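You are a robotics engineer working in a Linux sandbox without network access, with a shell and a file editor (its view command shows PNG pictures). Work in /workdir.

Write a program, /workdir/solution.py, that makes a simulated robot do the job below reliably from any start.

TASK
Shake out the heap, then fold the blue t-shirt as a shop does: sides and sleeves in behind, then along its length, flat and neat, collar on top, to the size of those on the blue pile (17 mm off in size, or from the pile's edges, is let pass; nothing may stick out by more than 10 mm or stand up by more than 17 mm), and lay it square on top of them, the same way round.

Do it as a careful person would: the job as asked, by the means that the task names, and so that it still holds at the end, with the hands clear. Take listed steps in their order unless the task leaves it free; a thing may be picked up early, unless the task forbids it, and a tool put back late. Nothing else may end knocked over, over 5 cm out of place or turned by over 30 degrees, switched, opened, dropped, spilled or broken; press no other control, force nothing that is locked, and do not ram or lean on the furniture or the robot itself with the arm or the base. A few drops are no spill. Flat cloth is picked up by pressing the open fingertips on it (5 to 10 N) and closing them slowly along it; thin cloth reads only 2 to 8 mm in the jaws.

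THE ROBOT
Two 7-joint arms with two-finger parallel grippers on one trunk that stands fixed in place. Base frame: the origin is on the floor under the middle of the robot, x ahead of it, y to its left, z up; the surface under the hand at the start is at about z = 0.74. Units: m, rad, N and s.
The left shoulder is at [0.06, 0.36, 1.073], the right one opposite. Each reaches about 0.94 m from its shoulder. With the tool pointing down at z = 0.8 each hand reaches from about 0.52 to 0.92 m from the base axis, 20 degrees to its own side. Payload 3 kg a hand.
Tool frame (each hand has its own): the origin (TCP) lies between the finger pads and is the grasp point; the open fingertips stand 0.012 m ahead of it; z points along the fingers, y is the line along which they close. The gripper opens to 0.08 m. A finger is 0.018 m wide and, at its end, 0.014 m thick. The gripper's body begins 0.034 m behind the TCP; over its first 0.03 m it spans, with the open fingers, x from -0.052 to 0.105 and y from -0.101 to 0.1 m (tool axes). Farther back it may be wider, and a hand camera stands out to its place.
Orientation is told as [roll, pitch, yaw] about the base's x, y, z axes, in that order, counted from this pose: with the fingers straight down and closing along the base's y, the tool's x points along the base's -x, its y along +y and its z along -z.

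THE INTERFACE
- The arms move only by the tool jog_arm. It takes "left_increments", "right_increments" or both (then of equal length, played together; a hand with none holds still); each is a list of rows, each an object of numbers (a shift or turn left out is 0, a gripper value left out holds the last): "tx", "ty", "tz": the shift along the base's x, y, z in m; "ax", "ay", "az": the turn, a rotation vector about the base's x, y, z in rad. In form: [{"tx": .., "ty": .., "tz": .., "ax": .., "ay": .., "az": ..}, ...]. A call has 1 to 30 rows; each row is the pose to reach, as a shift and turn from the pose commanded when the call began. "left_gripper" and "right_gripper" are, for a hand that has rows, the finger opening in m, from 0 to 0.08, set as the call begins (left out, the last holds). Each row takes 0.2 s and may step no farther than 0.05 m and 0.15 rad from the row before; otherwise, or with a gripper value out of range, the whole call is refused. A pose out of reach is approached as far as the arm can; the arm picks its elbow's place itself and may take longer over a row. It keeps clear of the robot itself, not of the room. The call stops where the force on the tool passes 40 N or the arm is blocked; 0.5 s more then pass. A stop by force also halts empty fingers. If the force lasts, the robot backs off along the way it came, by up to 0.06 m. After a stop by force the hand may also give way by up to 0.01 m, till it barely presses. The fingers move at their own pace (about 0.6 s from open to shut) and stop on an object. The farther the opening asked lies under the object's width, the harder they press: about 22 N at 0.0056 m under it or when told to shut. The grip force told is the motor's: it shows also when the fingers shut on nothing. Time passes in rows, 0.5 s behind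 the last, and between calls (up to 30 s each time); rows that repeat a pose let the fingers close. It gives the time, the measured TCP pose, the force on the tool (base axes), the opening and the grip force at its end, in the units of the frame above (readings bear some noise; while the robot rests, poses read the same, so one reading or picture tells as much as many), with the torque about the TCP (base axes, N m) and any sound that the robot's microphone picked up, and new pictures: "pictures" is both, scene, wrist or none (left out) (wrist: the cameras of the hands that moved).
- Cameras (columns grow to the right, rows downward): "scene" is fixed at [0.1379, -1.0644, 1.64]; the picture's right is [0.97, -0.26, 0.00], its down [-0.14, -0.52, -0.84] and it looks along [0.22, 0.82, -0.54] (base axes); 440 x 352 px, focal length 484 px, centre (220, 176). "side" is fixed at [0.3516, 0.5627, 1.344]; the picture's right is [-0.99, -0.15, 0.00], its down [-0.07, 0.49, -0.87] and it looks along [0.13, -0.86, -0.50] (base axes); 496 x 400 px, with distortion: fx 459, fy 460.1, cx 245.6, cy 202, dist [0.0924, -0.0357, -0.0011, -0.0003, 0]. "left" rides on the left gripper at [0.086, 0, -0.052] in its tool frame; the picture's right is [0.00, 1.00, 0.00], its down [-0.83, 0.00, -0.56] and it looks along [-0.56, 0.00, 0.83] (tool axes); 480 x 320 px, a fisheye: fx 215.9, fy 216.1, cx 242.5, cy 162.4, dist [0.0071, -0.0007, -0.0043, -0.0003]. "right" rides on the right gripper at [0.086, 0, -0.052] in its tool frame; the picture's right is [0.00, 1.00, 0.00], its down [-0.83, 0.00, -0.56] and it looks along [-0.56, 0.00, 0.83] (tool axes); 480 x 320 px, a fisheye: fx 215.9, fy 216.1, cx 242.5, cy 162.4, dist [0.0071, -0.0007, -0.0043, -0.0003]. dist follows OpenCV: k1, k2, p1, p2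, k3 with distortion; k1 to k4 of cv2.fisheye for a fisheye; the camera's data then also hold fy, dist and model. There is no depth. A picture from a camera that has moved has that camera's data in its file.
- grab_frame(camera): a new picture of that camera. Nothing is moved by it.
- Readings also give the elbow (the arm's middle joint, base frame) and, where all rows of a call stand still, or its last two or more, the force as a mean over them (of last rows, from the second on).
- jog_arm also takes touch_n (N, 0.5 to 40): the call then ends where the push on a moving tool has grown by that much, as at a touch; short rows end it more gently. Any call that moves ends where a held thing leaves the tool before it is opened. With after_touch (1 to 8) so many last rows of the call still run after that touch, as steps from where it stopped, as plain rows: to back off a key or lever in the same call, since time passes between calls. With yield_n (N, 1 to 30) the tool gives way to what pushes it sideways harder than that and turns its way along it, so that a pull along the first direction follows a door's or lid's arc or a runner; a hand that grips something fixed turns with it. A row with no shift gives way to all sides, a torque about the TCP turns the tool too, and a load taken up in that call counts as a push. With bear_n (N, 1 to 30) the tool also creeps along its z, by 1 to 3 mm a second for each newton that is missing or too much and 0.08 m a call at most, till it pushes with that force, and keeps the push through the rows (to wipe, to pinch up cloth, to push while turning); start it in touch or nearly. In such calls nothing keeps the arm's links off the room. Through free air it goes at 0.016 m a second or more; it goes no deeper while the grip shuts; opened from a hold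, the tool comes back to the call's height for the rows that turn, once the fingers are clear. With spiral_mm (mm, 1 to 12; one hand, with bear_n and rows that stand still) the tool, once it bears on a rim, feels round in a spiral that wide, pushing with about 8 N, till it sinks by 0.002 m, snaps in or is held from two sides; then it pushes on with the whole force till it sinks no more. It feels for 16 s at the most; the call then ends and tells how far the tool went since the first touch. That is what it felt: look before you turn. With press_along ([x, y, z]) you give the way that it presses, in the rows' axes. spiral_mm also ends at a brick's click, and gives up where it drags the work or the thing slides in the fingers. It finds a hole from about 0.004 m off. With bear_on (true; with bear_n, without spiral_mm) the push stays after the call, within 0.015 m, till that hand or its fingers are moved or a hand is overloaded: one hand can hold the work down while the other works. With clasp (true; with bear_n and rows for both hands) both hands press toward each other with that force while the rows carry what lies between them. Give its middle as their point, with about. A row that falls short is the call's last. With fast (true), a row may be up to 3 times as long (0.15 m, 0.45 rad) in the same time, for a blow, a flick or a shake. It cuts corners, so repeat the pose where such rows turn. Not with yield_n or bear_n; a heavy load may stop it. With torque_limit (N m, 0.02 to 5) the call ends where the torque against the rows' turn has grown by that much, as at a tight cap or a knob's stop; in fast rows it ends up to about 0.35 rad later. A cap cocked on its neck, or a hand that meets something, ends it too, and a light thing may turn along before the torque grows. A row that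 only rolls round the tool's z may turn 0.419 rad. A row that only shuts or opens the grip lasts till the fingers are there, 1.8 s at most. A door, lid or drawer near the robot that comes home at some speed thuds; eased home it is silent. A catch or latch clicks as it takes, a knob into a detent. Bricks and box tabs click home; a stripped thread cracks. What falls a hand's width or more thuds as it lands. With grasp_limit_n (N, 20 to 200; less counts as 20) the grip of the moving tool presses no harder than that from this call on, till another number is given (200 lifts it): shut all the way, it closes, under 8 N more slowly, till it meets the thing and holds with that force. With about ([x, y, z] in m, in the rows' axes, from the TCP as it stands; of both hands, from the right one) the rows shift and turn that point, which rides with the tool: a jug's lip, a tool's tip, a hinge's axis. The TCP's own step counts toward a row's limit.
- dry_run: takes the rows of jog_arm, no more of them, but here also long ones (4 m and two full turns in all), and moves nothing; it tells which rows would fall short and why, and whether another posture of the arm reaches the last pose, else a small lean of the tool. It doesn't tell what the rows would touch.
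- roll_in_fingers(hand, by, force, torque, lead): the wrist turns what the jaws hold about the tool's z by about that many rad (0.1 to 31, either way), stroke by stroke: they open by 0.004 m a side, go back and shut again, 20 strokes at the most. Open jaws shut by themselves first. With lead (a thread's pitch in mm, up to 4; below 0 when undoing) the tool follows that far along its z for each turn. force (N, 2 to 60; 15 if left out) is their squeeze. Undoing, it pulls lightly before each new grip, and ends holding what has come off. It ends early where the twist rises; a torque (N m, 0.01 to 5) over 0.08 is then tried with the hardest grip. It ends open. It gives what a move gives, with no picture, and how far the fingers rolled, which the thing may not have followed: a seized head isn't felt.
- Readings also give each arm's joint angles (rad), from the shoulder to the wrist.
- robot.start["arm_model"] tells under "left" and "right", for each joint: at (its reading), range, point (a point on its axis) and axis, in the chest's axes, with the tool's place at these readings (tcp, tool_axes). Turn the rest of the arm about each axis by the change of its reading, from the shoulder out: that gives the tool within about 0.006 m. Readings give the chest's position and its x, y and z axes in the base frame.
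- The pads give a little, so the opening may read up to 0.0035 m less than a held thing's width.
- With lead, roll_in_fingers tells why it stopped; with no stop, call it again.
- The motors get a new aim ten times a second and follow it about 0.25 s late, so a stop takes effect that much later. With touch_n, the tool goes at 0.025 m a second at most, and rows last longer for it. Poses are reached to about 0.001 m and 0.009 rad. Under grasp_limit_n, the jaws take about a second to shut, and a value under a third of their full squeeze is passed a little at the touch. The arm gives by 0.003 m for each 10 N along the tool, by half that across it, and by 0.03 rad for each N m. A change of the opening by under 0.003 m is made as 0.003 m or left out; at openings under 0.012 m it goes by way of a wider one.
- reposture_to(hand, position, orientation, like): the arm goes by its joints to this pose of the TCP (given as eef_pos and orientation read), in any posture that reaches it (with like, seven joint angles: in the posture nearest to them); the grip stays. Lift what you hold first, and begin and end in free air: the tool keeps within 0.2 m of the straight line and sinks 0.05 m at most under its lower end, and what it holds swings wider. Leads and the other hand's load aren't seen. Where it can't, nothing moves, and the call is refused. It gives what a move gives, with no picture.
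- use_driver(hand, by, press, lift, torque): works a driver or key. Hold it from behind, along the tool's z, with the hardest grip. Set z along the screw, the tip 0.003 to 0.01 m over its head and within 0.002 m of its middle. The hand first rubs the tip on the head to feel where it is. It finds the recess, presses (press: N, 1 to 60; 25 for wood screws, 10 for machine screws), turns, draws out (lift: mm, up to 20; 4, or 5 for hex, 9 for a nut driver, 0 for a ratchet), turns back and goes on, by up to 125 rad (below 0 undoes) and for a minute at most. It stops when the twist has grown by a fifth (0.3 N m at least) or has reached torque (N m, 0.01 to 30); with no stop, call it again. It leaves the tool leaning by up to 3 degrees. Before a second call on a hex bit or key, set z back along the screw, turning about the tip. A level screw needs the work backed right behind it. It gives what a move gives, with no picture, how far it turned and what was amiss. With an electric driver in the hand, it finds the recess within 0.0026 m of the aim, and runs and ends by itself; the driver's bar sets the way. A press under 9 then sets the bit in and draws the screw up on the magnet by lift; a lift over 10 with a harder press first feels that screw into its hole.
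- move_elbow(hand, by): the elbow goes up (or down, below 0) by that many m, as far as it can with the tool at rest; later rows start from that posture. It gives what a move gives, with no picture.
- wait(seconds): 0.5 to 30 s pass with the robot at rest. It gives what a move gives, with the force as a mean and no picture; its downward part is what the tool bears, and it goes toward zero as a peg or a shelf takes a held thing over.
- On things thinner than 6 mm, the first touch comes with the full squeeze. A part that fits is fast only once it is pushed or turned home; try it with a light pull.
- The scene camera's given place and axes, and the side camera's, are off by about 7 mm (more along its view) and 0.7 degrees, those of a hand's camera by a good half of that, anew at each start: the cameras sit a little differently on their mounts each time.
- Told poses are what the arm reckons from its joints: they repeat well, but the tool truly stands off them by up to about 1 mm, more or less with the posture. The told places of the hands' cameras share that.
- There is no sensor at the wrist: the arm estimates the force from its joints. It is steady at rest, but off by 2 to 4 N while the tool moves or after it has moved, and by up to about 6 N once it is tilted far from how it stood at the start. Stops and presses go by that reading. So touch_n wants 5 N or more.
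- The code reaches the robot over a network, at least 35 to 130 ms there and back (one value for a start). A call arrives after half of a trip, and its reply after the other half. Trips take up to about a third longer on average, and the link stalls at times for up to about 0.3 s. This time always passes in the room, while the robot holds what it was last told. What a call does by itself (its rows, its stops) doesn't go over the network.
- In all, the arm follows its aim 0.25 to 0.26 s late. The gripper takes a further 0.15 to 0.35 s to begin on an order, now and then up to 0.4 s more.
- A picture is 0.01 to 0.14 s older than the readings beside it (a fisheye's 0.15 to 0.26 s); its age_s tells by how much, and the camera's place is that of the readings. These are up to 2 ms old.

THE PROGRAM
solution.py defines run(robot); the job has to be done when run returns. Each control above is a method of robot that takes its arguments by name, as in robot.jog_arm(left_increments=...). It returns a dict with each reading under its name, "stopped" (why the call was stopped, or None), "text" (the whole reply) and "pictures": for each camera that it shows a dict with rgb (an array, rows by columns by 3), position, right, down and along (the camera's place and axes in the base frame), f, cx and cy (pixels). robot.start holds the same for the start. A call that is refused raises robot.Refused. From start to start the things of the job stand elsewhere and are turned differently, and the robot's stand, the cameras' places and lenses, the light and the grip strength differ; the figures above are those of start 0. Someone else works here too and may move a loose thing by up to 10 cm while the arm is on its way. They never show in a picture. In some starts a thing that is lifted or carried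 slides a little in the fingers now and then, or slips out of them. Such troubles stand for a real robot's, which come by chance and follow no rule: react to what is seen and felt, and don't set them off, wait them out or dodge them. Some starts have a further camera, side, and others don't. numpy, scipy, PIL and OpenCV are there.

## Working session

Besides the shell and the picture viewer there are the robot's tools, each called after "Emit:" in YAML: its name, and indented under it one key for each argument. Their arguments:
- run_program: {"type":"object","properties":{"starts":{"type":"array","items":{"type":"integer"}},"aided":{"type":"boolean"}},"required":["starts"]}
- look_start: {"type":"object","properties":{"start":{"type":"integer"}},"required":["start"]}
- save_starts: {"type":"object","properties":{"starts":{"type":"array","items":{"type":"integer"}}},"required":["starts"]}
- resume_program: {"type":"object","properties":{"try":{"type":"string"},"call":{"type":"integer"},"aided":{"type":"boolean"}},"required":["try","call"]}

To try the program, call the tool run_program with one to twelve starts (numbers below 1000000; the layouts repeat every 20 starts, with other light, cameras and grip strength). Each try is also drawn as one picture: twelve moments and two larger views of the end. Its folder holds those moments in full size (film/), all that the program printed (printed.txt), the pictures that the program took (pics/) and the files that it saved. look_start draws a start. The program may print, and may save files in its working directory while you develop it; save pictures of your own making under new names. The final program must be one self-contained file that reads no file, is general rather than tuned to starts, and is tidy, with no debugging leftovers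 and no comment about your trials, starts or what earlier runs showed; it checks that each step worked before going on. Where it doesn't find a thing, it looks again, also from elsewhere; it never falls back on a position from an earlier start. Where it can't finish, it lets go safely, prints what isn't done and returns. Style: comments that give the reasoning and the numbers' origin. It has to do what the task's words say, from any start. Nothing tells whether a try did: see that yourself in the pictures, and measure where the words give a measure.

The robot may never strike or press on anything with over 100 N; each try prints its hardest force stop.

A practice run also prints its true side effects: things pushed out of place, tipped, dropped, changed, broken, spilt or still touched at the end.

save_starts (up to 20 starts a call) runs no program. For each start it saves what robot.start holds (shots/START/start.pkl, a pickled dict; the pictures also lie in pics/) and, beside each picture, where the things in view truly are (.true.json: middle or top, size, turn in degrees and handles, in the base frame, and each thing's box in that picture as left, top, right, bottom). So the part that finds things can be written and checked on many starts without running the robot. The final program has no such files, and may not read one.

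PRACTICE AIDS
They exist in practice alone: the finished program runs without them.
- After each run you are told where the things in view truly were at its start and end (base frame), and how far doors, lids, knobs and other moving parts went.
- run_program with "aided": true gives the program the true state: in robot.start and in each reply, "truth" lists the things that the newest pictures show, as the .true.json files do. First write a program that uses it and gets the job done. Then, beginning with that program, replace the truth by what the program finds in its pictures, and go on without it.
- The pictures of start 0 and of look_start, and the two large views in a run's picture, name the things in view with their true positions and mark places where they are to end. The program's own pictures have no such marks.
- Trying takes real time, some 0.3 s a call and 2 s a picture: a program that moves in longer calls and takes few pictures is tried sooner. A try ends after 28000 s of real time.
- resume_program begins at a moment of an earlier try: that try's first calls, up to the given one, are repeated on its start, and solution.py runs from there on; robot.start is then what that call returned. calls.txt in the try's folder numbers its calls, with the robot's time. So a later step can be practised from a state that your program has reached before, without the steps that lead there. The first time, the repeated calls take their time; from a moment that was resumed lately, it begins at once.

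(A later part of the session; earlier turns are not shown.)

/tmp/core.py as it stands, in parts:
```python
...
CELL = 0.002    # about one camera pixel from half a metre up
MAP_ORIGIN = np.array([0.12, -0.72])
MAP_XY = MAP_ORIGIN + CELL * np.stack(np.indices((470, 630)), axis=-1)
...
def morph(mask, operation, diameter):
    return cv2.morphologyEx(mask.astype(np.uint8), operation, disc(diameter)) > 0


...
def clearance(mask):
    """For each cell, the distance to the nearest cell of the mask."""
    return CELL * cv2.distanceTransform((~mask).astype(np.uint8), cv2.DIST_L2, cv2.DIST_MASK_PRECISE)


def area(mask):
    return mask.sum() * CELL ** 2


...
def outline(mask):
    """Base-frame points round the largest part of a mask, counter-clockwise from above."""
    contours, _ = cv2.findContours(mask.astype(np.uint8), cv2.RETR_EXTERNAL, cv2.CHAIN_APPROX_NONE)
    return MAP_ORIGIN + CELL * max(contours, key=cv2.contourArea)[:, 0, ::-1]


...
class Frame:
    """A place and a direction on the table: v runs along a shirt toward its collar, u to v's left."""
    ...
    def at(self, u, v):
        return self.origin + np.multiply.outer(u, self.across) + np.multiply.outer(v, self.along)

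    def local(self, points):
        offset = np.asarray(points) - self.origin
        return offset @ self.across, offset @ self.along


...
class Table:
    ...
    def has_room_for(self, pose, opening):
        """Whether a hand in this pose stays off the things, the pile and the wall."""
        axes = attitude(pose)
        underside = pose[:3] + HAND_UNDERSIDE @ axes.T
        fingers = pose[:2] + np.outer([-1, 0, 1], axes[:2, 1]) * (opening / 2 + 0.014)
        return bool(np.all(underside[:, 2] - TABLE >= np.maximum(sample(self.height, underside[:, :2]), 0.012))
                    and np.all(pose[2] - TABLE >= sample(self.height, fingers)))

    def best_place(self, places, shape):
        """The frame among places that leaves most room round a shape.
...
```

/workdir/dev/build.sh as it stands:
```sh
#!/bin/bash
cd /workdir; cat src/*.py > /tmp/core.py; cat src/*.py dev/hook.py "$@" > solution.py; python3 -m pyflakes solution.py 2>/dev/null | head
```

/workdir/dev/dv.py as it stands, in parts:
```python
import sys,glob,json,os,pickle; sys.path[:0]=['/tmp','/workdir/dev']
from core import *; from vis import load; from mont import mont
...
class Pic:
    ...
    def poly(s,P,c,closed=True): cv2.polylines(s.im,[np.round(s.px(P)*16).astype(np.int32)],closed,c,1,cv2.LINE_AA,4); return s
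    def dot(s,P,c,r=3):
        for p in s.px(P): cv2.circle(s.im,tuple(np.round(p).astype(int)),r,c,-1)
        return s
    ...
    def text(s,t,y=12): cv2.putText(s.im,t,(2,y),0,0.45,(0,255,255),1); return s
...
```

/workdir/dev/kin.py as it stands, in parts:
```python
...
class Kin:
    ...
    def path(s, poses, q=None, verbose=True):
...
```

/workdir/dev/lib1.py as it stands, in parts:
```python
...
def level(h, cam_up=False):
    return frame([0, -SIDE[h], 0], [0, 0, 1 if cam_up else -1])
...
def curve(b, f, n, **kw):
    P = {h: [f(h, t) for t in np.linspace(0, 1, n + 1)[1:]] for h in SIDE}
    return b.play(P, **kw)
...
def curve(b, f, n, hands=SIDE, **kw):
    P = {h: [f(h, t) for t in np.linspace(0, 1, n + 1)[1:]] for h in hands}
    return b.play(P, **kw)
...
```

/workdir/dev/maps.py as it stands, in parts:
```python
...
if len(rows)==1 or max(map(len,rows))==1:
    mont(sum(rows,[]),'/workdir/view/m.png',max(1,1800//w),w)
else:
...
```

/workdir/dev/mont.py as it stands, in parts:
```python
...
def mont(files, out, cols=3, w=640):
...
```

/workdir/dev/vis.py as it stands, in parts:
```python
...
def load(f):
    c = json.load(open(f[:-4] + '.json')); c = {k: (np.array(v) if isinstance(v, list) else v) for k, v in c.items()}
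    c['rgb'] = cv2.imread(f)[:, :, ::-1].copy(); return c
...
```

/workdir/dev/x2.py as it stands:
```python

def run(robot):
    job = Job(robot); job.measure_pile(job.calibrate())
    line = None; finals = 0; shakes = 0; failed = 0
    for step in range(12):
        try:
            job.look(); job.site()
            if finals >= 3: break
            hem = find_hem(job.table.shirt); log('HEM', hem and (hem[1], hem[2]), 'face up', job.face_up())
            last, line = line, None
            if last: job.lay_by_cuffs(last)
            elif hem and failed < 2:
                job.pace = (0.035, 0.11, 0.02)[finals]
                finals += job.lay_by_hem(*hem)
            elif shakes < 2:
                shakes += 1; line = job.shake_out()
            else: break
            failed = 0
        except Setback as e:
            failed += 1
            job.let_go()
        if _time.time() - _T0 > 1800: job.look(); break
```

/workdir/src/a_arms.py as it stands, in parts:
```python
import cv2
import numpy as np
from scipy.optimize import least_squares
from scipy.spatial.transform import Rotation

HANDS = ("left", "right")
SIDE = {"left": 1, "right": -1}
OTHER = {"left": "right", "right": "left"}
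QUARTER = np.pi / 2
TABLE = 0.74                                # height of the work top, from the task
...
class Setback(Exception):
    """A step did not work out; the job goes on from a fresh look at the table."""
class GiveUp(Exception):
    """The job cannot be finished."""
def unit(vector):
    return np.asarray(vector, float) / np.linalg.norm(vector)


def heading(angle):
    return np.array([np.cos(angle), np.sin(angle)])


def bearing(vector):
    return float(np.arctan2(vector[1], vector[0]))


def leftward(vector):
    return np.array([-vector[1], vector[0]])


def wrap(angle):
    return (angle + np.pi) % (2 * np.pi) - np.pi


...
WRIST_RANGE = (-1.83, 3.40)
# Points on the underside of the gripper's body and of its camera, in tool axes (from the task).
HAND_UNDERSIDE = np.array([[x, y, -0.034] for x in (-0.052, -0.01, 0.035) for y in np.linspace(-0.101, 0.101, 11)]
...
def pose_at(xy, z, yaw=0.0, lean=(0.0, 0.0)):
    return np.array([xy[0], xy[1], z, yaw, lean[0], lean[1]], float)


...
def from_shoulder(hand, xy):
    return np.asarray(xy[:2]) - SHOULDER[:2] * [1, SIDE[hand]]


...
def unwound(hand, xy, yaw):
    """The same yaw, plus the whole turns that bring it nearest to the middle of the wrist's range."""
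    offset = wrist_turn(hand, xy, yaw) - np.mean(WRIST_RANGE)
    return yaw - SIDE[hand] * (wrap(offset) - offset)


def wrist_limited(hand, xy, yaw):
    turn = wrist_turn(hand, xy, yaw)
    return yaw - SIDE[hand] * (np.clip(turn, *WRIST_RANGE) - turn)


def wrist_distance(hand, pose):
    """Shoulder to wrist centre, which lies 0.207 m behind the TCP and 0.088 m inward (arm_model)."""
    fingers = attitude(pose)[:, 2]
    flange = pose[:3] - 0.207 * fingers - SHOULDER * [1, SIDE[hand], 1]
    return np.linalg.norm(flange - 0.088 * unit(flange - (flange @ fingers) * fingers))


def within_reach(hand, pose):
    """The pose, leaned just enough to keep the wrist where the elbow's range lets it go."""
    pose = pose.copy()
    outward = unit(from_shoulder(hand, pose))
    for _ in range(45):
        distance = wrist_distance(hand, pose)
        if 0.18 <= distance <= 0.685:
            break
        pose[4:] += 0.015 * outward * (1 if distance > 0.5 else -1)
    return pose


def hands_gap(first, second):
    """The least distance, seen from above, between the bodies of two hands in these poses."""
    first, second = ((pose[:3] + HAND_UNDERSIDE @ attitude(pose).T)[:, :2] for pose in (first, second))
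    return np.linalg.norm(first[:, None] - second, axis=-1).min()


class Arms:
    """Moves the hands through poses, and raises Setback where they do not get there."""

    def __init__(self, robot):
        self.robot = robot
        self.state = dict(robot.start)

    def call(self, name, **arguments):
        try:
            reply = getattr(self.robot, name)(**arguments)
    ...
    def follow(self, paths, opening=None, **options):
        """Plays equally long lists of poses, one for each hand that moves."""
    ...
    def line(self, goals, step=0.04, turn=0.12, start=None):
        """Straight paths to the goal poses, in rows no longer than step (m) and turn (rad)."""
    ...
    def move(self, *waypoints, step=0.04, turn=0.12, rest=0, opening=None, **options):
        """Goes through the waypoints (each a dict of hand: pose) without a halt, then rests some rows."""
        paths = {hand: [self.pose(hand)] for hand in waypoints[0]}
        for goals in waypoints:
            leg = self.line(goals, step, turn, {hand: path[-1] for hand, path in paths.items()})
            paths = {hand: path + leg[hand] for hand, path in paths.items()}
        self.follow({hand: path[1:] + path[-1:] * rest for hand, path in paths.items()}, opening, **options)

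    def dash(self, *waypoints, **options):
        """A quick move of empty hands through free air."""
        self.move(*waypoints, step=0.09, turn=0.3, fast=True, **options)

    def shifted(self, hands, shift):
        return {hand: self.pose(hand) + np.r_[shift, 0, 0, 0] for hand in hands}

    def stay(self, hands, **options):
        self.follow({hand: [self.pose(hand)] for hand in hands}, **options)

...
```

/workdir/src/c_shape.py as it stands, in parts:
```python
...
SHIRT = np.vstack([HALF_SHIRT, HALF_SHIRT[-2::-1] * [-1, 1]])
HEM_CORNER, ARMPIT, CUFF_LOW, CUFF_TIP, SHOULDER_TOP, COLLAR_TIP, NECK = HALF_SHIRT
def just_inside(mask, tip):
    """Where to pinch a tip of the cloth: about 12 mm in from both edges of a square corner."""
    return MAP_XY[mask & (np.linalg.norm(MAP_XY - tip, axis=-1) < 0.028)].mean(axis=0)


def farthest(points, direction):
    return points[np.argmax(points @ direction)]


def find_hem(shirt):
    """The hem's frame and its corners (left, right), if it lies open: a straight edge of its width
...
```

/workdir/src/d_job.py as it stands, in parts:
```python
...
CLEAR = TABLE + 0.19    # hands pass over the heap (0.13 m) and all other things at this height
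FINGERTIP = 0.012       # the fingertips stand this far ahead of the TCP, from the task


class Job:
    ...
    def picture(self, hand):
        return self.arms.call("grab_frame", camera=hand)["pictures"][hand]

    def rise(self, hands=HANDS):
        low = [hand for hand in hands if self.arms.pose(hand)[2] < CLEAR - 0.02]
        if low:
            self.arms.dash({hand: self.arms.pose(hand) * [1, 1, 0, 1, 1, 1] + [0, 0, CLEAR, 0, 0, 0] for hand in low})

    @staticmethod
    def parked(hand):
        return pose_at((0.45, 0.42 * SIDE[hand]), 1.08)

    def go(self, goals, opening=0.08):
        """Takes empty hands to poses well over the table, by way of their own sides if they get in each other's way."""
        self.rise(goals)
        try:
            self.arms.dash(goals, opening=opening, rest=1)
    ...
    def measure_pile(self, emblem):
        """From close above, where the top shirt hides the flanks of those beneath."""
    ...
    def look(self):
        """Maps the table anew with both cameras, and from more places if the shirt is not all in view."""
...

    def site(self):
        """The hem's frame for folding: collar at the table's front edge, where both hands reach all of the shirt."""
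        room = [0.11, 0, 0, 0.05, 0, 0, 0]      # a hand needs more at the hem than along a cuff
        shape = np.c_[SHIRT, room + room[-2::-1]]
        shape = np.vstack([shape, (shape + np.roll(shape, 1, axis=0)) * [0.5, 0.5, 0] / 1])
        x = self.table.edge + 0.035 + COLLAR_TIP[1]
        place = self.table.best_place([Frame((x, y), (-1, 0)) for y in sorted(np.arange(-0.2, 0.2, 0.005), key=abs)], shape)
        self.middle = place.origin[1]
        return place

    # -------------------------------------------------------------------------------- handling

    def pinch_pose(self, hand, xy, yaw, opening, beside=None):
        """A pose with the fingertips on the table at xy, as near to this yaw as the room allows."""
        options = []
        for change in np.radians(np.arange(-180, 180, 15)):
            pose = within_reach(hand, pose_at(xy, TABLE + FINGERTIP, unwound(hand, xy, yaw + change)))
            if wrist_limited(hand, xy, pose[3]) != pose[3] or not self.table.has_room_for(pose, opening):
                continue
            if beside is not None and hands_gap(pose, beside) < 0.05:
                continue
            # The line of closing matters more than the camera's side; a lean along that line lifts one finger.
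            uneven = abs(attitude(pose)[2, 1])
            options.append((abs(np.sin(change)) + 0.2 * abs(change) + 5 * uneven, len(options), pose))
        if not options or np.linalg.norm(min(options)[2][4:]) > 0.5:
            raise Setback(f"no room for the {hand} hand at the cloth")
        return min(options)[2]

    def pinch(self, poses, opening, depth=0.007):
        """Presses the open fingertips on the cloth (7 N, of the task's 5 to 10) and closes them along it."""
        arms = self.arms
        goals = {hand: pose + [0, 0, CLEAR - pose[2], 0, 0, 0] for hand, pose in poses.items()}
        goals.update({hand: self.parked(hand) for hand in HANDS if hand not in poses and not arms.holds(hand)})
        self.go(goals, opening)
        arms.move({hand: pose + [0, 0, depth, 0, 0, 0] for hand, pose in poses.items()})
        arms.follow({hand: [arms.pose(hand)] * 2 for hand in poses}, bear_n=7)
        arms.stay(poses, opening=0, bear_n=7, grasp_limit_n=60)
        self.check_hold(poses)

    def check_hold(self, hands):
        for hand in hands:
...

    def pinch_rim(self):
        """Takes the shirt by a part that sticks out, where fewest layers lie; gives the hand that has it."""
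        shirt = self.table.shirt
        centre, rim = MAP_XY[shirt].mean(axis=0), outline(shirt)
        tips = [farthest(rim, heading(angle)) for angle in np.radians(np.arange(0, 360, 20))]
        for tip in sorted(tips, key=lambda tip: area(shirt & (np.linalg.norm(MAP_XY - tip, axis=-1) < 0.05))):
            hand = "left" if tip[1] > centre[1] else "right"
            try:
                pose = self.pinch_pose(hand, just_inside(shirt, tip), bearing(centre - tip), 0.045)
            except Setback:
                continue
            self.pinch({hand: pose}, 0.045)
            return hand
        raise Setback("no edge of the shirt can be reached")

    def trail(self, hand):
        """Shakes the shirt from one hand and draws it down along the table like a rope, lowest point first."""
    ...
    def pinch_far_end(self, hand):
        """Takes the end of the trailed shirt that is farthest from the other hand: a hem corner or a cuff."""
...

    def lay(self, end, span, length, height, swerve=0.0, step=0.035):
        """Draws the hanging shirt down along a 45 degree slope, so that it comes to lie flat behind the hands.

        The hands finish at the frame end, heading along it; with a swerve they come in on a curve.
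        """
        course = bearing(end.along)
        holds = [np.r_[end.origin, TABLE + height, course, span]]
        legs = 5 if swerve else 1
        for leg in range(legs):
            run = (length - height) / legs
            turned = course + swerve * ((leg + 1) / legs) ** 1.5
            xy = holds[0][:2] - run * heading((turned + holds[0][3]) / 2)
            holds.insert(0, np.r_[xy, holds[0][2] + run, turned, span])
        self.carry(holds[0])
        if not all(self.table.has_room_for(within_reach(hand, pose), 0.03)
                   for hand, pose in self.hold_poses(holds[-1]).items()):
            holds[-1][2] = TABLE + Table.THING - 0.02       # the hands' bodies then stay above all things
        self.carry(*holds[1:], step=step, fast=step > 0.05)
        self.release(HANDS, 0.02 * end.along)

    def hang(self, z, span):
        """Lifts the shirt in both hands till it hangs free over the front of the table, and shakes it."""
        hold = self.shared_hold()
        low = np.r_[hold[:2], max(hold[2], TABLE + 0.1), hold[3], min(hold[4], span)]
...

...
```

```bash
cd /workdir && python3 - <<'E'
s=open('src/a_arms.py').read()
s=s.replace('''from scipy.optimize import least_squares
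''','''from scipy.ndimage import map_coordinates
from scipy.optimize import least_squares
''')
s=s.replace('''class Arms:
''','''def arms_gap(places):
    """How far, seen from above, the nearer hand stays on its own side of the arm that reaches past it."""
    gaps = [np.inf]
    for hand in HANDS:
        arm = unit(from_shoulder(OTHER[hand], places[OTHER[hand]]))
        offset = places[hand][:2] - places[OTHER[hand]][:2]
        if offset @ arm < 0:
            gaps.append(SIDE[hand] * offset @ leftward(arm))
    return min(gaps)


class Arms:
''')
s=s.replace('''    def stay(self, hands, **options):''','''    def level(self, hands, z):
        return {hand: np.r_[self.pose(hand)[:2], z, self.pose(hand)[3:]] for hand in hands}

    def stay(self, hands, **options):''')
open('src/a_arms.py','w').write(s)

s=open('src/c_shape.py').read()
s+='''

def loose_corner_pairs(shirt):
    """Pairs of corners to hang a shirt by that lies doubled along its diagonal, the best first.

    Each pair is one end of the fold and the corner that lies farthest off the fold. A hem corner
    lies 0.2 m off it and shares the hem with the nearer end; a cuff lies 0.3 m off it, and the
    farther end is the other cuff.
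    """
    body = morph(shirt, cv2.MORPH_OPEN, 0.016)      # a thin tip may stand up, and is then seen out of place
    tips = cv2.approxPolyDP(cv2.convexHull(outline(body).astype(np.float32)), 0.003, True)[:, 0]
    apart = np.linalg.norm(tips[:, None] - tips, axis=-1)
    ends = tips[list(np.unravel_index(apart.argmax(), apart.shape))]
    depth = np.abs((tips - ends[0]) @ leftward(unit(ends[1] - ends[0])))
    # The share of cloth round a tip is 1/4 at a true corner and nears 1/2 along an edge.
    bluntness = np.array([shirt[np.linalg.norm(MAP_XY - tip, axis=-1) < 0.05].mean() for tip in tips])
    loose = np.argmax(np.where(depth > 0.5 * depth.max(), depth - 0.6 * bluntness, -1))
    ends = sorted(ends, key=lambda end: np.linalg.norm(end - tips[loose]), reverse=bool(depth[loose] > 0.25))
    return [(just_inside(body, end), just_inside(body, tips[loose])) for end in ends
            if np.linalg.norm(end - tips[loose]) > 0.2]


def along_edges(corners):
    """Points 10 mm apart along a line of (u, v) corners."""
    return np.vstack([np.linspace(start, end, int(np.linalg.norm(end - start) / 0.01), endpoint=False)
                      for start, end in zip(corners, corners[1:])])


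def firm_edges(half_widths):
    """The edges that lie as in the pattern whatever the sleeves do: hem, collar, shoulders and sides.

    half_widths gives for each side (1 or -1) how far out the shirt now reaches, once that side is folded.
    """
    points = []
    for side in (1, -1):
        reach = half_widths.get(side, HEM_CORNER[0])
        hem = along_edges(np.array([(0, 0), (reach - 0.02, 0)]))
        top = along_edges(np.array([NECK, COLLAR_TIP, SHOULDER_TOP]))
        points += [hem * [side, 1], top[top[:, 0] < reach - 0.015] * [side, 1]]
        if side not in half_widths:
            points.append(along_edges(np.array([HEM_CORNER, ARMPIT - [0, 0.02]]))[2:] * [side, 1])
    return np.vstack(points)


def settle(shirt, frame, edges):
    """Shifts and turns a frame till these (u, v) points lie on the outline; also gives how far each is inside."""
    depth = clearance(~shirt) - clearance(shirt)
    depth -= np.sign(depth) * CELL / 2

    def moved(change):
        return Frame(frame.origin + change[:2], heading(bearing(frame.along) + change[2]))

    def misfit(change):
        return map_coordinates(depth, ((moved(change).at(*edges.T) - MAP_ORIGIN) / CELL).T, order=1, mode="nearest")
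    # The light pull toward the given frame settles what the edges leave open.
    fit = least_squares(lambda change: np.r_[misfit(change - 1), 0.1 * (change - 1)], np.ones(3),
                        loss="soft_l1", f_scale=0.003, diff_step=1e-3)
    return moved(fit.x - 1), misfit(fit.x - 1)


def flank(shirt, frame, side, stations):
    """How far out to one side the shirt reaches at each of these v."""
    u, v = frame.local(outline(shirt))
    return np.array([np.max(side * u[np.abs(v - station) < 0.01], initial=0) for station in stations])
'''
open('src/c_shape.py','w').write(s)

s=open('src/d_job.py').read()
a=s.index("    def rise(self"); b=s.index("    @staticmethod")
s=s[:a]+'''    def rise(self, hands=HANDS):
        low = [hand for hand in hands if self.arms.pose(hand)[2] < CLEAR - 0.02]
        if not low:
            return
        try:
            self.arms.dash(self.arms.level(low, CLEAR))
        except Setback:     # one arm is in the other's way, and each has room toward its own side
            self.arms.move({hand: self.arms.level([hand], CLEAR)[hand] + [0, 0.1 * SIDE[hand], 0, 0, 0, 0] for hand in low})

'''+s[b:]
a=s.index("    def site(self"); 
s=s[:a]+'''    def site(self):
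        """The hem's frame for folding: collar at the table's front edge, where both hands reach all of the shirt."""
        room = [0.11, 0, 0, 0.05, 0, 0, 0]      # a hand needs more at the hem than along a cuff
        corners = np.c_[SHIRT, room + room[-2::-1]]
        between = (SHIRT + np.roll(SHIRT, 1, axis=0)) / 2
        x = self.table.edge + 0.035 + COLLAR_TIP[1]
        places = [Frame((x, y), (-1, 0)) for y in sorted(np.arange(-0.2, 0.2, 0.005), key=abs)]
        return self.table.best_place(places, np.vstack([corners, np.pad(between, ((0, 0), (0, 1)))]))

    # -------------------------------------------------------------------------------- handling

    def pinch_pose(self, hand, xy, yaw, opening, beside=None):
        """A pose with both fingertips on the table at xy, as near to this yaw and to upright as room and reach allow."""
        # The line of closing matters more than the camera's side.
        choices = [(abs(np.sin(turn)) + 0.2 * abs(turn) + abs(pitch), turn, pitch)
                   for turn in np.radians(np.arange(-180, 180, 15)) for pitch in np.arange(-0.48, 0.5, 0.08)]
        for _, turn, pitch in sorted(choices):
            turned = unwound(hand, xy, yaw + turn)
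            pose = pose_at(xy, TABLE + FINGERTIP, turned, pitch * heading(turned))
            if wrist_limited(hand, xy, turned) != turned or not NEAREST < wrist_distance(hand, pose) < FARTHEST:
                continue
            if self.table.has_room_for(pose, opening) and (beside is None or hands_gap(pose, beside) > 0.05):
                return pose
        raise Setback(f"no room for the {hand} hand at the cloth")

    def pinch(self, poses, opening, thickness=0.0):
        """Presses the open fingertips on the cloth (7 N, of the task's 5 to 10) and closes them along it."""
        arms = self.arms
        goals = {hand: np.r_[pose[:2], CLEAR, pose[3:]] for hand, pose in poses.items()}
        goals.update({hand: self.parked(hand) for hand in HANDS if hand not in poses and not arms.holds(hand)})
        self.go(goals, opening)
        arms.move({hand: pose + [0, 0, thickness + 0.007, 0, 0, 0] for hand, pose in poses.items()})
        arms.follow({hand: [arms.pose(hand)] * 2 for hand in poses}, bear_n=7)
        arms.stay(poses, opening=0, bear_n=7, grasp_limit_n=60)
        self.check_hold(poses)

    def check_hold(self, hands):
        for hand in hands:
            if not self.arms.holds(hand):
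                raise Setback(f"the {hand} hand has no cloth in it")

    def pair_poses(self, left, right):
        """Poses for two corners with the cameras turned outward, so that the shirt will hang square between the jaws."""
        if arms_gap({"left": left, "right": right}) < 0.11:     # the robot keeps its arms about 0.09 m apart
            raise Setback("the arms would have to cross")
        course = bearing(left - right) - QUARTER
        pose = self.pinch_pose("left", left, course - QUARTER, 0.035)
        return {"left": pose, "right": self.pinch_pose("right", right, course + QUARTER, 0.035, beside=pose)}

    def pinch_pair(self, pairs):
        """Takes the first of these (left, right) pairs of corners that the hands can get at; gives its index."""
        for index, pair in enumerate(pairs):
            try:
                poses = self.pair_poses(*pair)
            except Setback:
                continue
            self.pinch(poses, 0.035)
            self.note_twist()
            return index
        raise Setback("the hands cannot get at two corners of the shirt")

    def shared_hold(self):
        """Where both hands are, as [x, y, z, course, span]; the left hand is on the left of the course."""
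        left, right = (self.arms.pose(hand)[:3] for hand in HANDS)
        return np.r_[(left + right) / 2, wrap(bearing(left - right) - QUARTER), np.linalg.norm((left - right)[:2])]

    def note_twist(self):
        course = self.shared_hold()[3]
        self.twist = {hand: self.arms.pose(hand)[3] - course for hand in HANDS}

    def hold_poses(self, hold, splay=0.0):
        """Both hands' poses for a shared hold; splay points their fingers away from each other, or below 0 together."""
        poses = {}
        for hand in HANDS:
            outward = SIDE[hand] * leftward(heading(hold[3]))
            xy = hold[:2] + hold[4] / 2 * outward
            poses[hand] = pose_at(xy, hold[2], wrist_limited(hand, xy, hold[3] + self.twist[hand]), splay * outward)
        return poses

    def carry(self, *holds, splay=0.0, **options):
        """Moves both hands through shared holds, in legs short enough to keep the span while they turn."""
        waypoints, last = [], self.shared_hold()
        for hold in map(np.asarray, holds):
            legs = int(np.ceil(abs(hold[3] - last[3]) / 0.25 + 1e-9))
            waypoints += [self.hold_poses(last + (hold - last) * (leg + 1) / legs, splay) for leg in range(legs)]
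            last = hold
        self.arms.move(*waypoints, **options)
        self.check_hold(HANDS)

    def shake(self, hands):
        up, down = self.arms.shifted(hands, (0, 0, 0)), self.arms.shifted(hands, (0, 0, -0.08))
        self.arms.follow({hand: [down[hand], up[hand]] * 3 + [up[hand]] for hand in hands}, fast=True)
        self.check_hold(hands)

    def stretch(self, most):
        """Draws the hands apart till the cloth between them is taut, and gives the span at which it is just straight."""
        self.carry(np.r_[self.shared_hold()[:4], most], step=0.01, touch_n=6)
        span = self.shared_hold()[4] - 0.026    # at 6 N the knit and the arms have given this much
        self.carry(np.r_[self.shared_hold()[:4], span])
        return span

    def release(self, hands, onward=(0, 0), lift=0.008):
        """Opens the jaws and strokes the pinched bit flat in the direction onward, then lifts off."""
        self.arms.stay(hands, opening=0.03)
        onward = np.asarray(onward, float)
        self.arms.move(*(self.arms.shifted(hands, np.r_[onward * share, up])
                         for share, up in ((0.25, lift), (0.6, lift), (1, lift), (1, 0.03), (1, 0.07))))

    def let_go(self):
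        """Puts down whatever is held, on the free part of the table, and opens the hands."""
        holding = [hand for hand in HANDS if self.arms.holds(hand) and self.arms.pose(hand)[2] > TABLE + 0.06]
        try:
            if holding:
                idle = {hand: self.parked(hand) for hand in HANDS if hand not in holding}
                if idle:
                    self.go(idle)
                here = np.mean([self.arms.pose(hand)[:3] for hand in holding], axis=0)
                shift = np.r_[self.table.edge + 0.22, self.middle, max(here[2], TABLE + 0.4)] - here
                self.arms.move(self.arms.shifted(holding, shift * [0, 0, 1]), self.arms.shifted(holding, shift))
                self.arms.move(self.arms.level(holding, TABLE + 0.1))
        except Setback:
            pass    # then it is let go where it is
        self.arms.stay(HANDS, opening=0.04)
        self.rise()

    # --------------------------------------------------------------------------- shaking out

'''+s[s.index("    def pinch_rim(self"):s.index("    def lay(self")]+'''    def hang(self, span):
        """Lifts the shirt in both hands till it hangs free over the front of the table, and shakes it."""
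        hold = self.shared_hold()
        low = np.r_[hold[:2], max(hold[2], TABLE + 0.1), hold[3], min(hold[4], span)]
        half = np.r_[(hold[:2] + [self.table.edge + 0.14, self.middle]) / 2, TABLE + 0.27, hold[3] / 3, low[4]]
        self.carry(low, half, np.r_[self.table.edge + 0.12, self.middle, TABLE + 0.48, 0, low[4]], step=0.045)
        self.shake(HANDS)

    def lay(self, end, span, length, swerve=0.0):
        """Draws the hanging shirt down along a 45 degree slope, so that this length of it lies flat behind the hands.

        The hands finish at the frame end, heading along it; with a swerve they come in on a curve.
        The last 0.04 m are level, which pulls out any slack. Low as they then are, the hands may
        have to splay to keep their cameras over other things.
        """
        course = bearing(end.along)
        for height, splay in itertools.product((0.022, 0.032, 0.045, 0.065), (0, 0.15, 0.3, 0.45)):
            holds = [np.r_[end.at(0, v), TABLE + height, course, span] for v in (-0.04, 0)]
            if all(self.table.has_room_for(within_reach(hand, pose), 0.03)
                   for hold in holds for hand, pose in self.hold_poses(hold, splay).items()):
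                break
        legs = 5 if swerve else 1
        for leg in range(legs):
            run = (length - height) / legs
            turned = course + swerve * ((leg + 1) / legs) ** 1.5
            xy = holds[0][:2] - run * heading((turned + holds[0][3]) / 2)
            holds.insert(0, np.r_[xy, holds[0][2] + run, turned, span])
        self.carry(holds[0], splay=splay, rest=2)
        self.carry(*holds[1:], splay=splay, step=0.03)
        self.release(HANDS, 0.02 * end.along, lift=0.004)

    def shake_out(self):
        """From any tangle to the shirt laid out double along its diagonal.

        The lowest point of a hanging shirt is a hem corner or a cuff, and hung from that, the
        lowest is the cuff or corner opposite.
        """
        hand = self.pinch_rim()
        for turn in range(5):
            self.trail(hand)
            hand = OTHER[hand]
            self.pinch_far_end(hand)
            self.note_twist()
            if turn > 0:
                self.hang(0.33)
                span = self.stretch(0.52)
                if span > 0.4 or turn == 4:     # a hem corner and the far cuff are held about 0.46 m apart
                    break
            self.arms.stay([OTHER[hand]], opening=0.06)
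            self.arms.move(self.arms.shifted([OTHER[hand]], (0, -0.05 * SIDE[hand], 0.05)))
        self.shake(HANDS)
        # Either end may be the cuff; the other cuff then lies 0.31 m behind the line, off its middle.
        shape = [(side * u, v, room) for side in (1, -1)
                 for u, v, room in ((0.25, 0, 0.06), (0.11, -0.31, 0.07), (0.2, -0.15, 0))]
        places = [Frame((self.table.edge + x, self.middle + y), heading(course))
                  for course in (0, 0.2, -0.2, 0.4, -0.4, 0.55, -0.55) for x in (0.36, 0.38, 0.4, 0.34)
                  for y in np.arange(-0.08, 0.08, 0.01)]
        self.lay(self.table.best_place(places, shape), span, 0.31)

    def lay_by_corners(self):
        """Hangs the doubled shirt by two neighbouring corners, which opens it, and lays it down again."""
        pairs = loose_corner_pairs(self.table.shirt)
        self.pinch_pair([ordered for pair in pairs for ordered in (pair, pair[::-1])])
        self.hang(0.40)
        span = self.stretch(0.49)
        # By the hem or by one side it hangs at full length, by the cuffs only as far as they are from the hem.
        self.lay(Frame((self.table.edge + 0.43, self.middle), (1, 0)), span, 0.34 if span > 0.4 else 0.39)

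    def face_up(self):
        return area(self.table.white & morph(self.table.shirt, cv2.MORPH_ERODE, 0.016)) > 0.0003

    def lay_by_hem(self, left, right):
        """Hangs the shirt by its hem corners and lays it on the folding site, if it can face down.

        The corner in the left hand decides which face ends on top. Where the arms would have to
        cross for that, the hem is first laid pointing away from the robot, midway between the arms,
        so that either hand can take either corner.
        """
        pair = [just_inside(self.table.shirt, corner) for corner in ((left, right) if self.face_up() else (right, left))]
        faces_down = self.pinch_pair([pair, pair[::-1]]) == 0
        self.hang(0.29)
        span = self.stretch(0.33)
        if faces_down:
            self.lay(Frame(self.site().origin - [0.015, 0], (1, 0)), span, 0.41)
        else:
            side = 1 if self.middle > 0 else -1
            end = Frame((min(self.table.edge + 0.27, 0.57), self.middle - 0.09 * side), (0, -side))
            self.lay(end, span, 0.24, swerve=0.5 * side)

    def flaws(self, frame, misfit):
        """What keeps the open shirt from being folded where and as it lies."""
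        shirt, site = self.table.shirt, self.site()
        sleeves = [flank(shirt, frame, side, np.arange(0.29, 0.37, 0.02)).max() for side in (1, -1)]
        checks = {
            "it is face up": self.face_up(),
            "it is off the site": np.linalg.norm(frame.at(0, 0.2) - site.at(0, 0.2)) > 0.05 or frame.along @ site.along < 0.98,
            "it is not flat": np.percentile(np.abs(misfit), 90) > 0.008 or np.abs(misfit).max() > 0.02,
            # A sleeve that is turned under so far that it no longer shows would reach past the fold line.
            "a sleeve is turned in": min(sleeves) < 0.172}
        return [flaw for flaw, present in checks.items() if present]

    def spread_out(self):
        """Works on the shirt till it lies open and face down on the folding site; gives its frame there."""
        shaken, hangs, setbacks = False, 0, 0
        for _ in range(16):
            try:
                self.look()
                self.middle = self.site().origin[1]
                hem = find_hem(self.table.shirt)
                if hem and shaken:
                    frame, misfit = settle(self.table.shirt, hem[0], firm_edges({}))
                    if not self.flaws(frame, misfit):
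                        return frame
                # A doubled shirt covers 0.06 m^2 at least, a heap less than half of that.
                if not shaken or setbacks > 1 or area(self.table.shirt) < 0.05 or hangs > (5 if hem else 2):
                    self.shake_out()
                    shaken, hangs = True, 0
                else:
                    self.lay_by_hem(*hem[1:]) if hem else self.lay_by_corners()
                    hangs += 1
                setbacks = 0
            except Setback:
                setbacks += 1
                self.let_go()
        raise GiveUp("the shirt could not be spread out")

    # ------------------------------------------------------------------------------- folding

    def track(self, frame, half_widths):
        """Looks again, and gives the frame of the partly folded shirt as it lies now."""
        self.look()
        frame, misfit = settle(self.table.shirt, frame, firm_edges(half_widths))
        if np.median(np.abs(misfit)) > 0.008:
            raise Setback("the shirt no longer lies as it was folded")
        return frame

    def arc(self, ends):
        """Takes pinched cloth over to the poses ends, on half an ellipse: low, so that the rest stays lying."""
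        angles = np.linspace(0, np.pi, 17)[1:]
        paths = {}
        for hand, end in ends.items():
            start = self.arms.pose(hand)
            rise = 0.3 * np.linalg.norm((end - start)[:2])
            paths[hand] = [start + (end - start) * (1 - np.cos(angle)) / 2 + [0, 0, rise * np.sin(angle), 0, 0, 0]
                           for angle in angles]
        self.arms.follow(paths)
        self.check_hold(ends)

    def fold_over(self, frame, grip, half_width, short, height):
        """Takes the cloth at grip across the fold line that runs half_width from the shirt's middle."""
        u, v = frame.local(grip)
        inward = -np.sign(u) * frame.across
        hand = "left" if inward[1] < 0 else "right"
        pose = self.pinch_pose(hand, grip, bearing(-frame.along), 0.03)
        self.pinch({hand: pose}, 0.03)
        end = grip + inward * (2 * (abs(u) - half_width) - short)
        self.arc({hand: pose_at(end, TABLE + height, pose[3])})
        self.release([hand], 0.025 * inward)

    def fold_side(self, frame, side, half_widths):
        """Folds in one side, by its hem corner and then by its sleeve; gives the shirt's frame after that."""
        half_width = half_widths[side]
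        outward = side * frame.across
        corner = farthest(outline(self.table.shirt), outward - frame.along)
        # The pinch and the stroke after it take the corner 0.02 m farther than the hand goes.
        self.fold_over(frame, just_inside(self.table.shirt, corner), half_width, 0.016, 0.026)
        frame = self.track(frame, half_widths)
        rim = outline(self.table.shirt)
        tip = farthest(rim[frame.local(rim)[1] > 0.27], outward + 0.3 * frame.along)
        self.fold_over(frame, just_inside(self.table.shirt, tip), half_width, 0.0, 0.033)
        return self.track(frame, half_widths)

    def fold_sides(self, frame):
        """Folds both sides onto the back; gives the frame of the strip's middle line, and its width."""
        width, stations = self.pile.width + 0.002, np.arange(0.03, 0.39, 0.02)
        half_widths = {1: width / 2}
        frame = self.fold_side(frame, 1, half_widths)
        # The second fold makes up for some of what the first has missed by.
        missed = np.median(flank(self.table.shirt, frame, 1, stations)) - width / 2
        half_widths[-1] = width / 2 - np.clip(missed, -0.008, 0.008)
        frame = self.fold_side(frame, -1, half_widths)
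        flanks = np.array([flank(self.table.shirt, frame, side, stations) for side in (1, -1)])
        return Frame(frame.at(np.median(flanks[0] - flanks[1]) / 2, 0), frame.along), flanks.sum(axis=0)

    def pinch_across(self, middle, course, width, thickness):
        """Takes the folded shirt with both hands at its two sides, the jaws closing along its length."""
        self.twist = {hand: -SIDE[hand] * QUARTER for hand in HANDS}
        self.pinch(self.hold_poses(np.r_[middle, TABLE + FINGERTIP, course, width - 0.028], -0.1), 0.04, thickness)

    def fold_length(self, frame, width):
        """Takes the strip by the shoulders and lays its collar half over the hem half."""
        course = bearing(-frame.along)
        self.pinch_across(frame.at(0, 0.385), course, width, 0.005)
        self.arc(self.hold_poses(np.r_[frame.at(0, 0.028), TABLE + 0.04, course, width - 0.028], NARROW))
        self.release(HANDS, -0.02 * frame.along)

    # ------------------------------------------------------------------------------ stacking

    def fold_edge(self, frame):
        """The frame at the middle of the packet's fold, pointing to its collar end, and the width there."""
        self.look()
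        u, v = frame.local(outline(self.table.shirt))
        edge = (np.abs(u) < 0.065) & (v > 0.12)
        if not edge.any():
            raise Setback("the folded shirt is not where it was")
        slope, offset = np.polyfit(u[edge], v[edge], 1)
        fold = Frame(frame.at(0, offset), slope * frame.across - frame.along)
        left, right = (flank(self.table.shirt, fold, side, (0.03, 0.05, 0.07)).mean() for side in (1, -1))
        return Frame(fold.at((left - right) / 2, 0), fold.along), left + right

    def stack(self, frame):
        """Lifts the packet by its fold, so that both halves hang straight, and lays it on the pile collar first."""
        fold, width = self.fold_edge(frame)
        self.measure_pile(np.r_[self.pile.emblem, self.pile.top])
        course, span = bearing(fold.along), width - 0.028
        self.pinch_across(fold.at(0, 0.017), course, width, 0.007)
        start = self.shared_hold()
        self.carry(*(start + np.r_[0.17 * (1 - np.cos(angle)) * fold.along, 0.3 * np.sin(angle), 0, 0]
                     for angle in np.linspace(0, QUARTER, 8)[1:]), splay=NARROW, step=0.03)
        pile = self.pile
        course, top = bearing(pile.along), pile.top + 0.006     # the map's plane lies that far under its ridges
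        self.carry(np.r_[pile.at(0, 0.135), top + 0.27, course, span], splay=NARROW, step=0.03, rest=5)
        self.carry(np.r_[pile.at(0, -0.095), top + 0.03, course, span], splay=NARROW, step=0.02)
        self.release(HANDS)
'''
s=s.replace('''FINGERTIP = 0.012       # the fingertips stand this far ahead of the TCP, from the task
''','''FINGERTIP = 0.012       # the fingertips stand this far ahead of the TCP, from the task
NARROW = -0.24          # the splay that keeps the wrists apart when the fingers are 0.15 m from each other
''')
open('src/d_job.py','w').write(s)
s=open('src/a_arms.py').read()
s=s.replace("import cv2\n","import itertools\n\nimport cv2\n",1)
s=s.replace("        if 0.18 <= distance <= 0.685:","        if NEAREST <= distance <= FARTHEST:")
s=s.replace("# Points on the underside of","NEAREST, FARTHEST = 0.18, 0.685     # the wrist's distance from the shoulder, within the elbow's range\n# Points on the underside of")
open('src/a_arms.py','w').write(s)
E
cat > dev/t_maps.py <<'E'
import sys,glob; sys.path[:0]=['/tmp','/workdir/dev']
from dv import *
ims=[]
for f in sorted(glob.glob('/workdir/runs/%s_start*/map_*.npz'%sys.argv[1])):
    d=np.load(f); m=d['shirt']
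    if area(m)<0.05: continue
    e=float(d['edge']); c=float(d['middle'])
    p=Pic(d['im'][...,::-1],(e-0.02,e+0.64),(c-0.33,c+0.33),1)
    hem=find_hem(m); tag=f.split('start')[1][:-4].replace('/map_',' ')
    if hem:
        fr,res=settle(m,hem[0],firm_edges({})); p.poly(fr.at(*SHIRT.T),(0,255,255)).dot(np.array(hem[1:]),(0,0,255))
        print(tag,'p90 %.1f max %.1f med %.1f'%(1000*np.percentile(abs(res),90),1000*abs(res).max(),1000*np.median(res)),[round(flank(m,fr,s,np.arange(0.29,0.37,0.02)).max(),3) for s in (1,-1)])
    else:
        for k,pr in enumerate(loose_corner_pairs(m)): p.poly(np.array(pr),(0,255,0) if k==0 else (0,0,255),False)
    ims.append(p.text(tag).im)
mont(ims,'/workdir/view/m.png',7,250)
E
dev/build.sh dev/x2.py && python3 dev/t_maps.py 020
```

```text
0 088 p90 74.6 max 87.1 med -12.2 [np.float64(0.165), np.float64(0.175)]
0 105 p90 42.6 max 60.2 med -8.4 [np.float64(0.215), np.float64(0.196)]
0 120 p90 41.9 max 59.2 med -8.6 [np.float64(0.218), np.float64(0.193)]
0 135 p90 46.3 max 60.6 med -8.1 [np.float64(0.215), np.float64(0.199)]
0 174 p90 93.5 max 102.4 med -23.3 [np.float64(0.258), np.float64(0.228)]
10 090 p90 32.3 max 40.9 med -14.0 [np.float64(0.21), np.float64(0.118)]
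2 083 p90 87.5 max 94.9 med -22.7 [np.float64(0.24), np.float64(0.256)]
2 098 p90 4.3 max 8.7 med -1.1 [np.float64(0.184), np.float64(0.214)]
2 114 p90 28.4 max 38.5 med -11.8 [np.float64(0.234), np.float64(0.164)]
2 132 p90 18.6 max 22.2 med -9.0 [np.float64(0.245), np.float64(0.193)]
5 068 p90 75.7 max 107.8 med -27.2 [np.float64(0.069), np.float64(0.057)]
5 084 p90 17.4 max 24.4 med -4.8 [np.float64(0.157), np.float64(0.193)]
5 095 p90 14.4 max 20.5 med -4.3 [np.float64(0.159), np.float64(0.191)]
5 111 p90 11.6 max 16.2 med -6.7 [np.float64(0.184), np.float64(0.19)]
5 126 p90 8.5 max 10.3 med -3.9 [np.float64(0.197), np.float64(0.179)]
5 141 p90 11.8 max 24.3 med -5.7 [np.float64(0.196), np.float64(0.183)]
7 083 p90 27.8 max 37.4 med -11.7 [np.float64(0.152), np.float64(0.213)]
7 100 p90 29.2 max 40.9 med -8.0 [np.float64(0.196), np.float64(0.163)]
7 113 p90 29.0 max 40.8 med -8.4 [np.float64(0.197), np.float64(0.161)]
7 126 p90 30.1 max 40.4 med -8.4 [np.float64(0.196), np.float64(0.163)]
```

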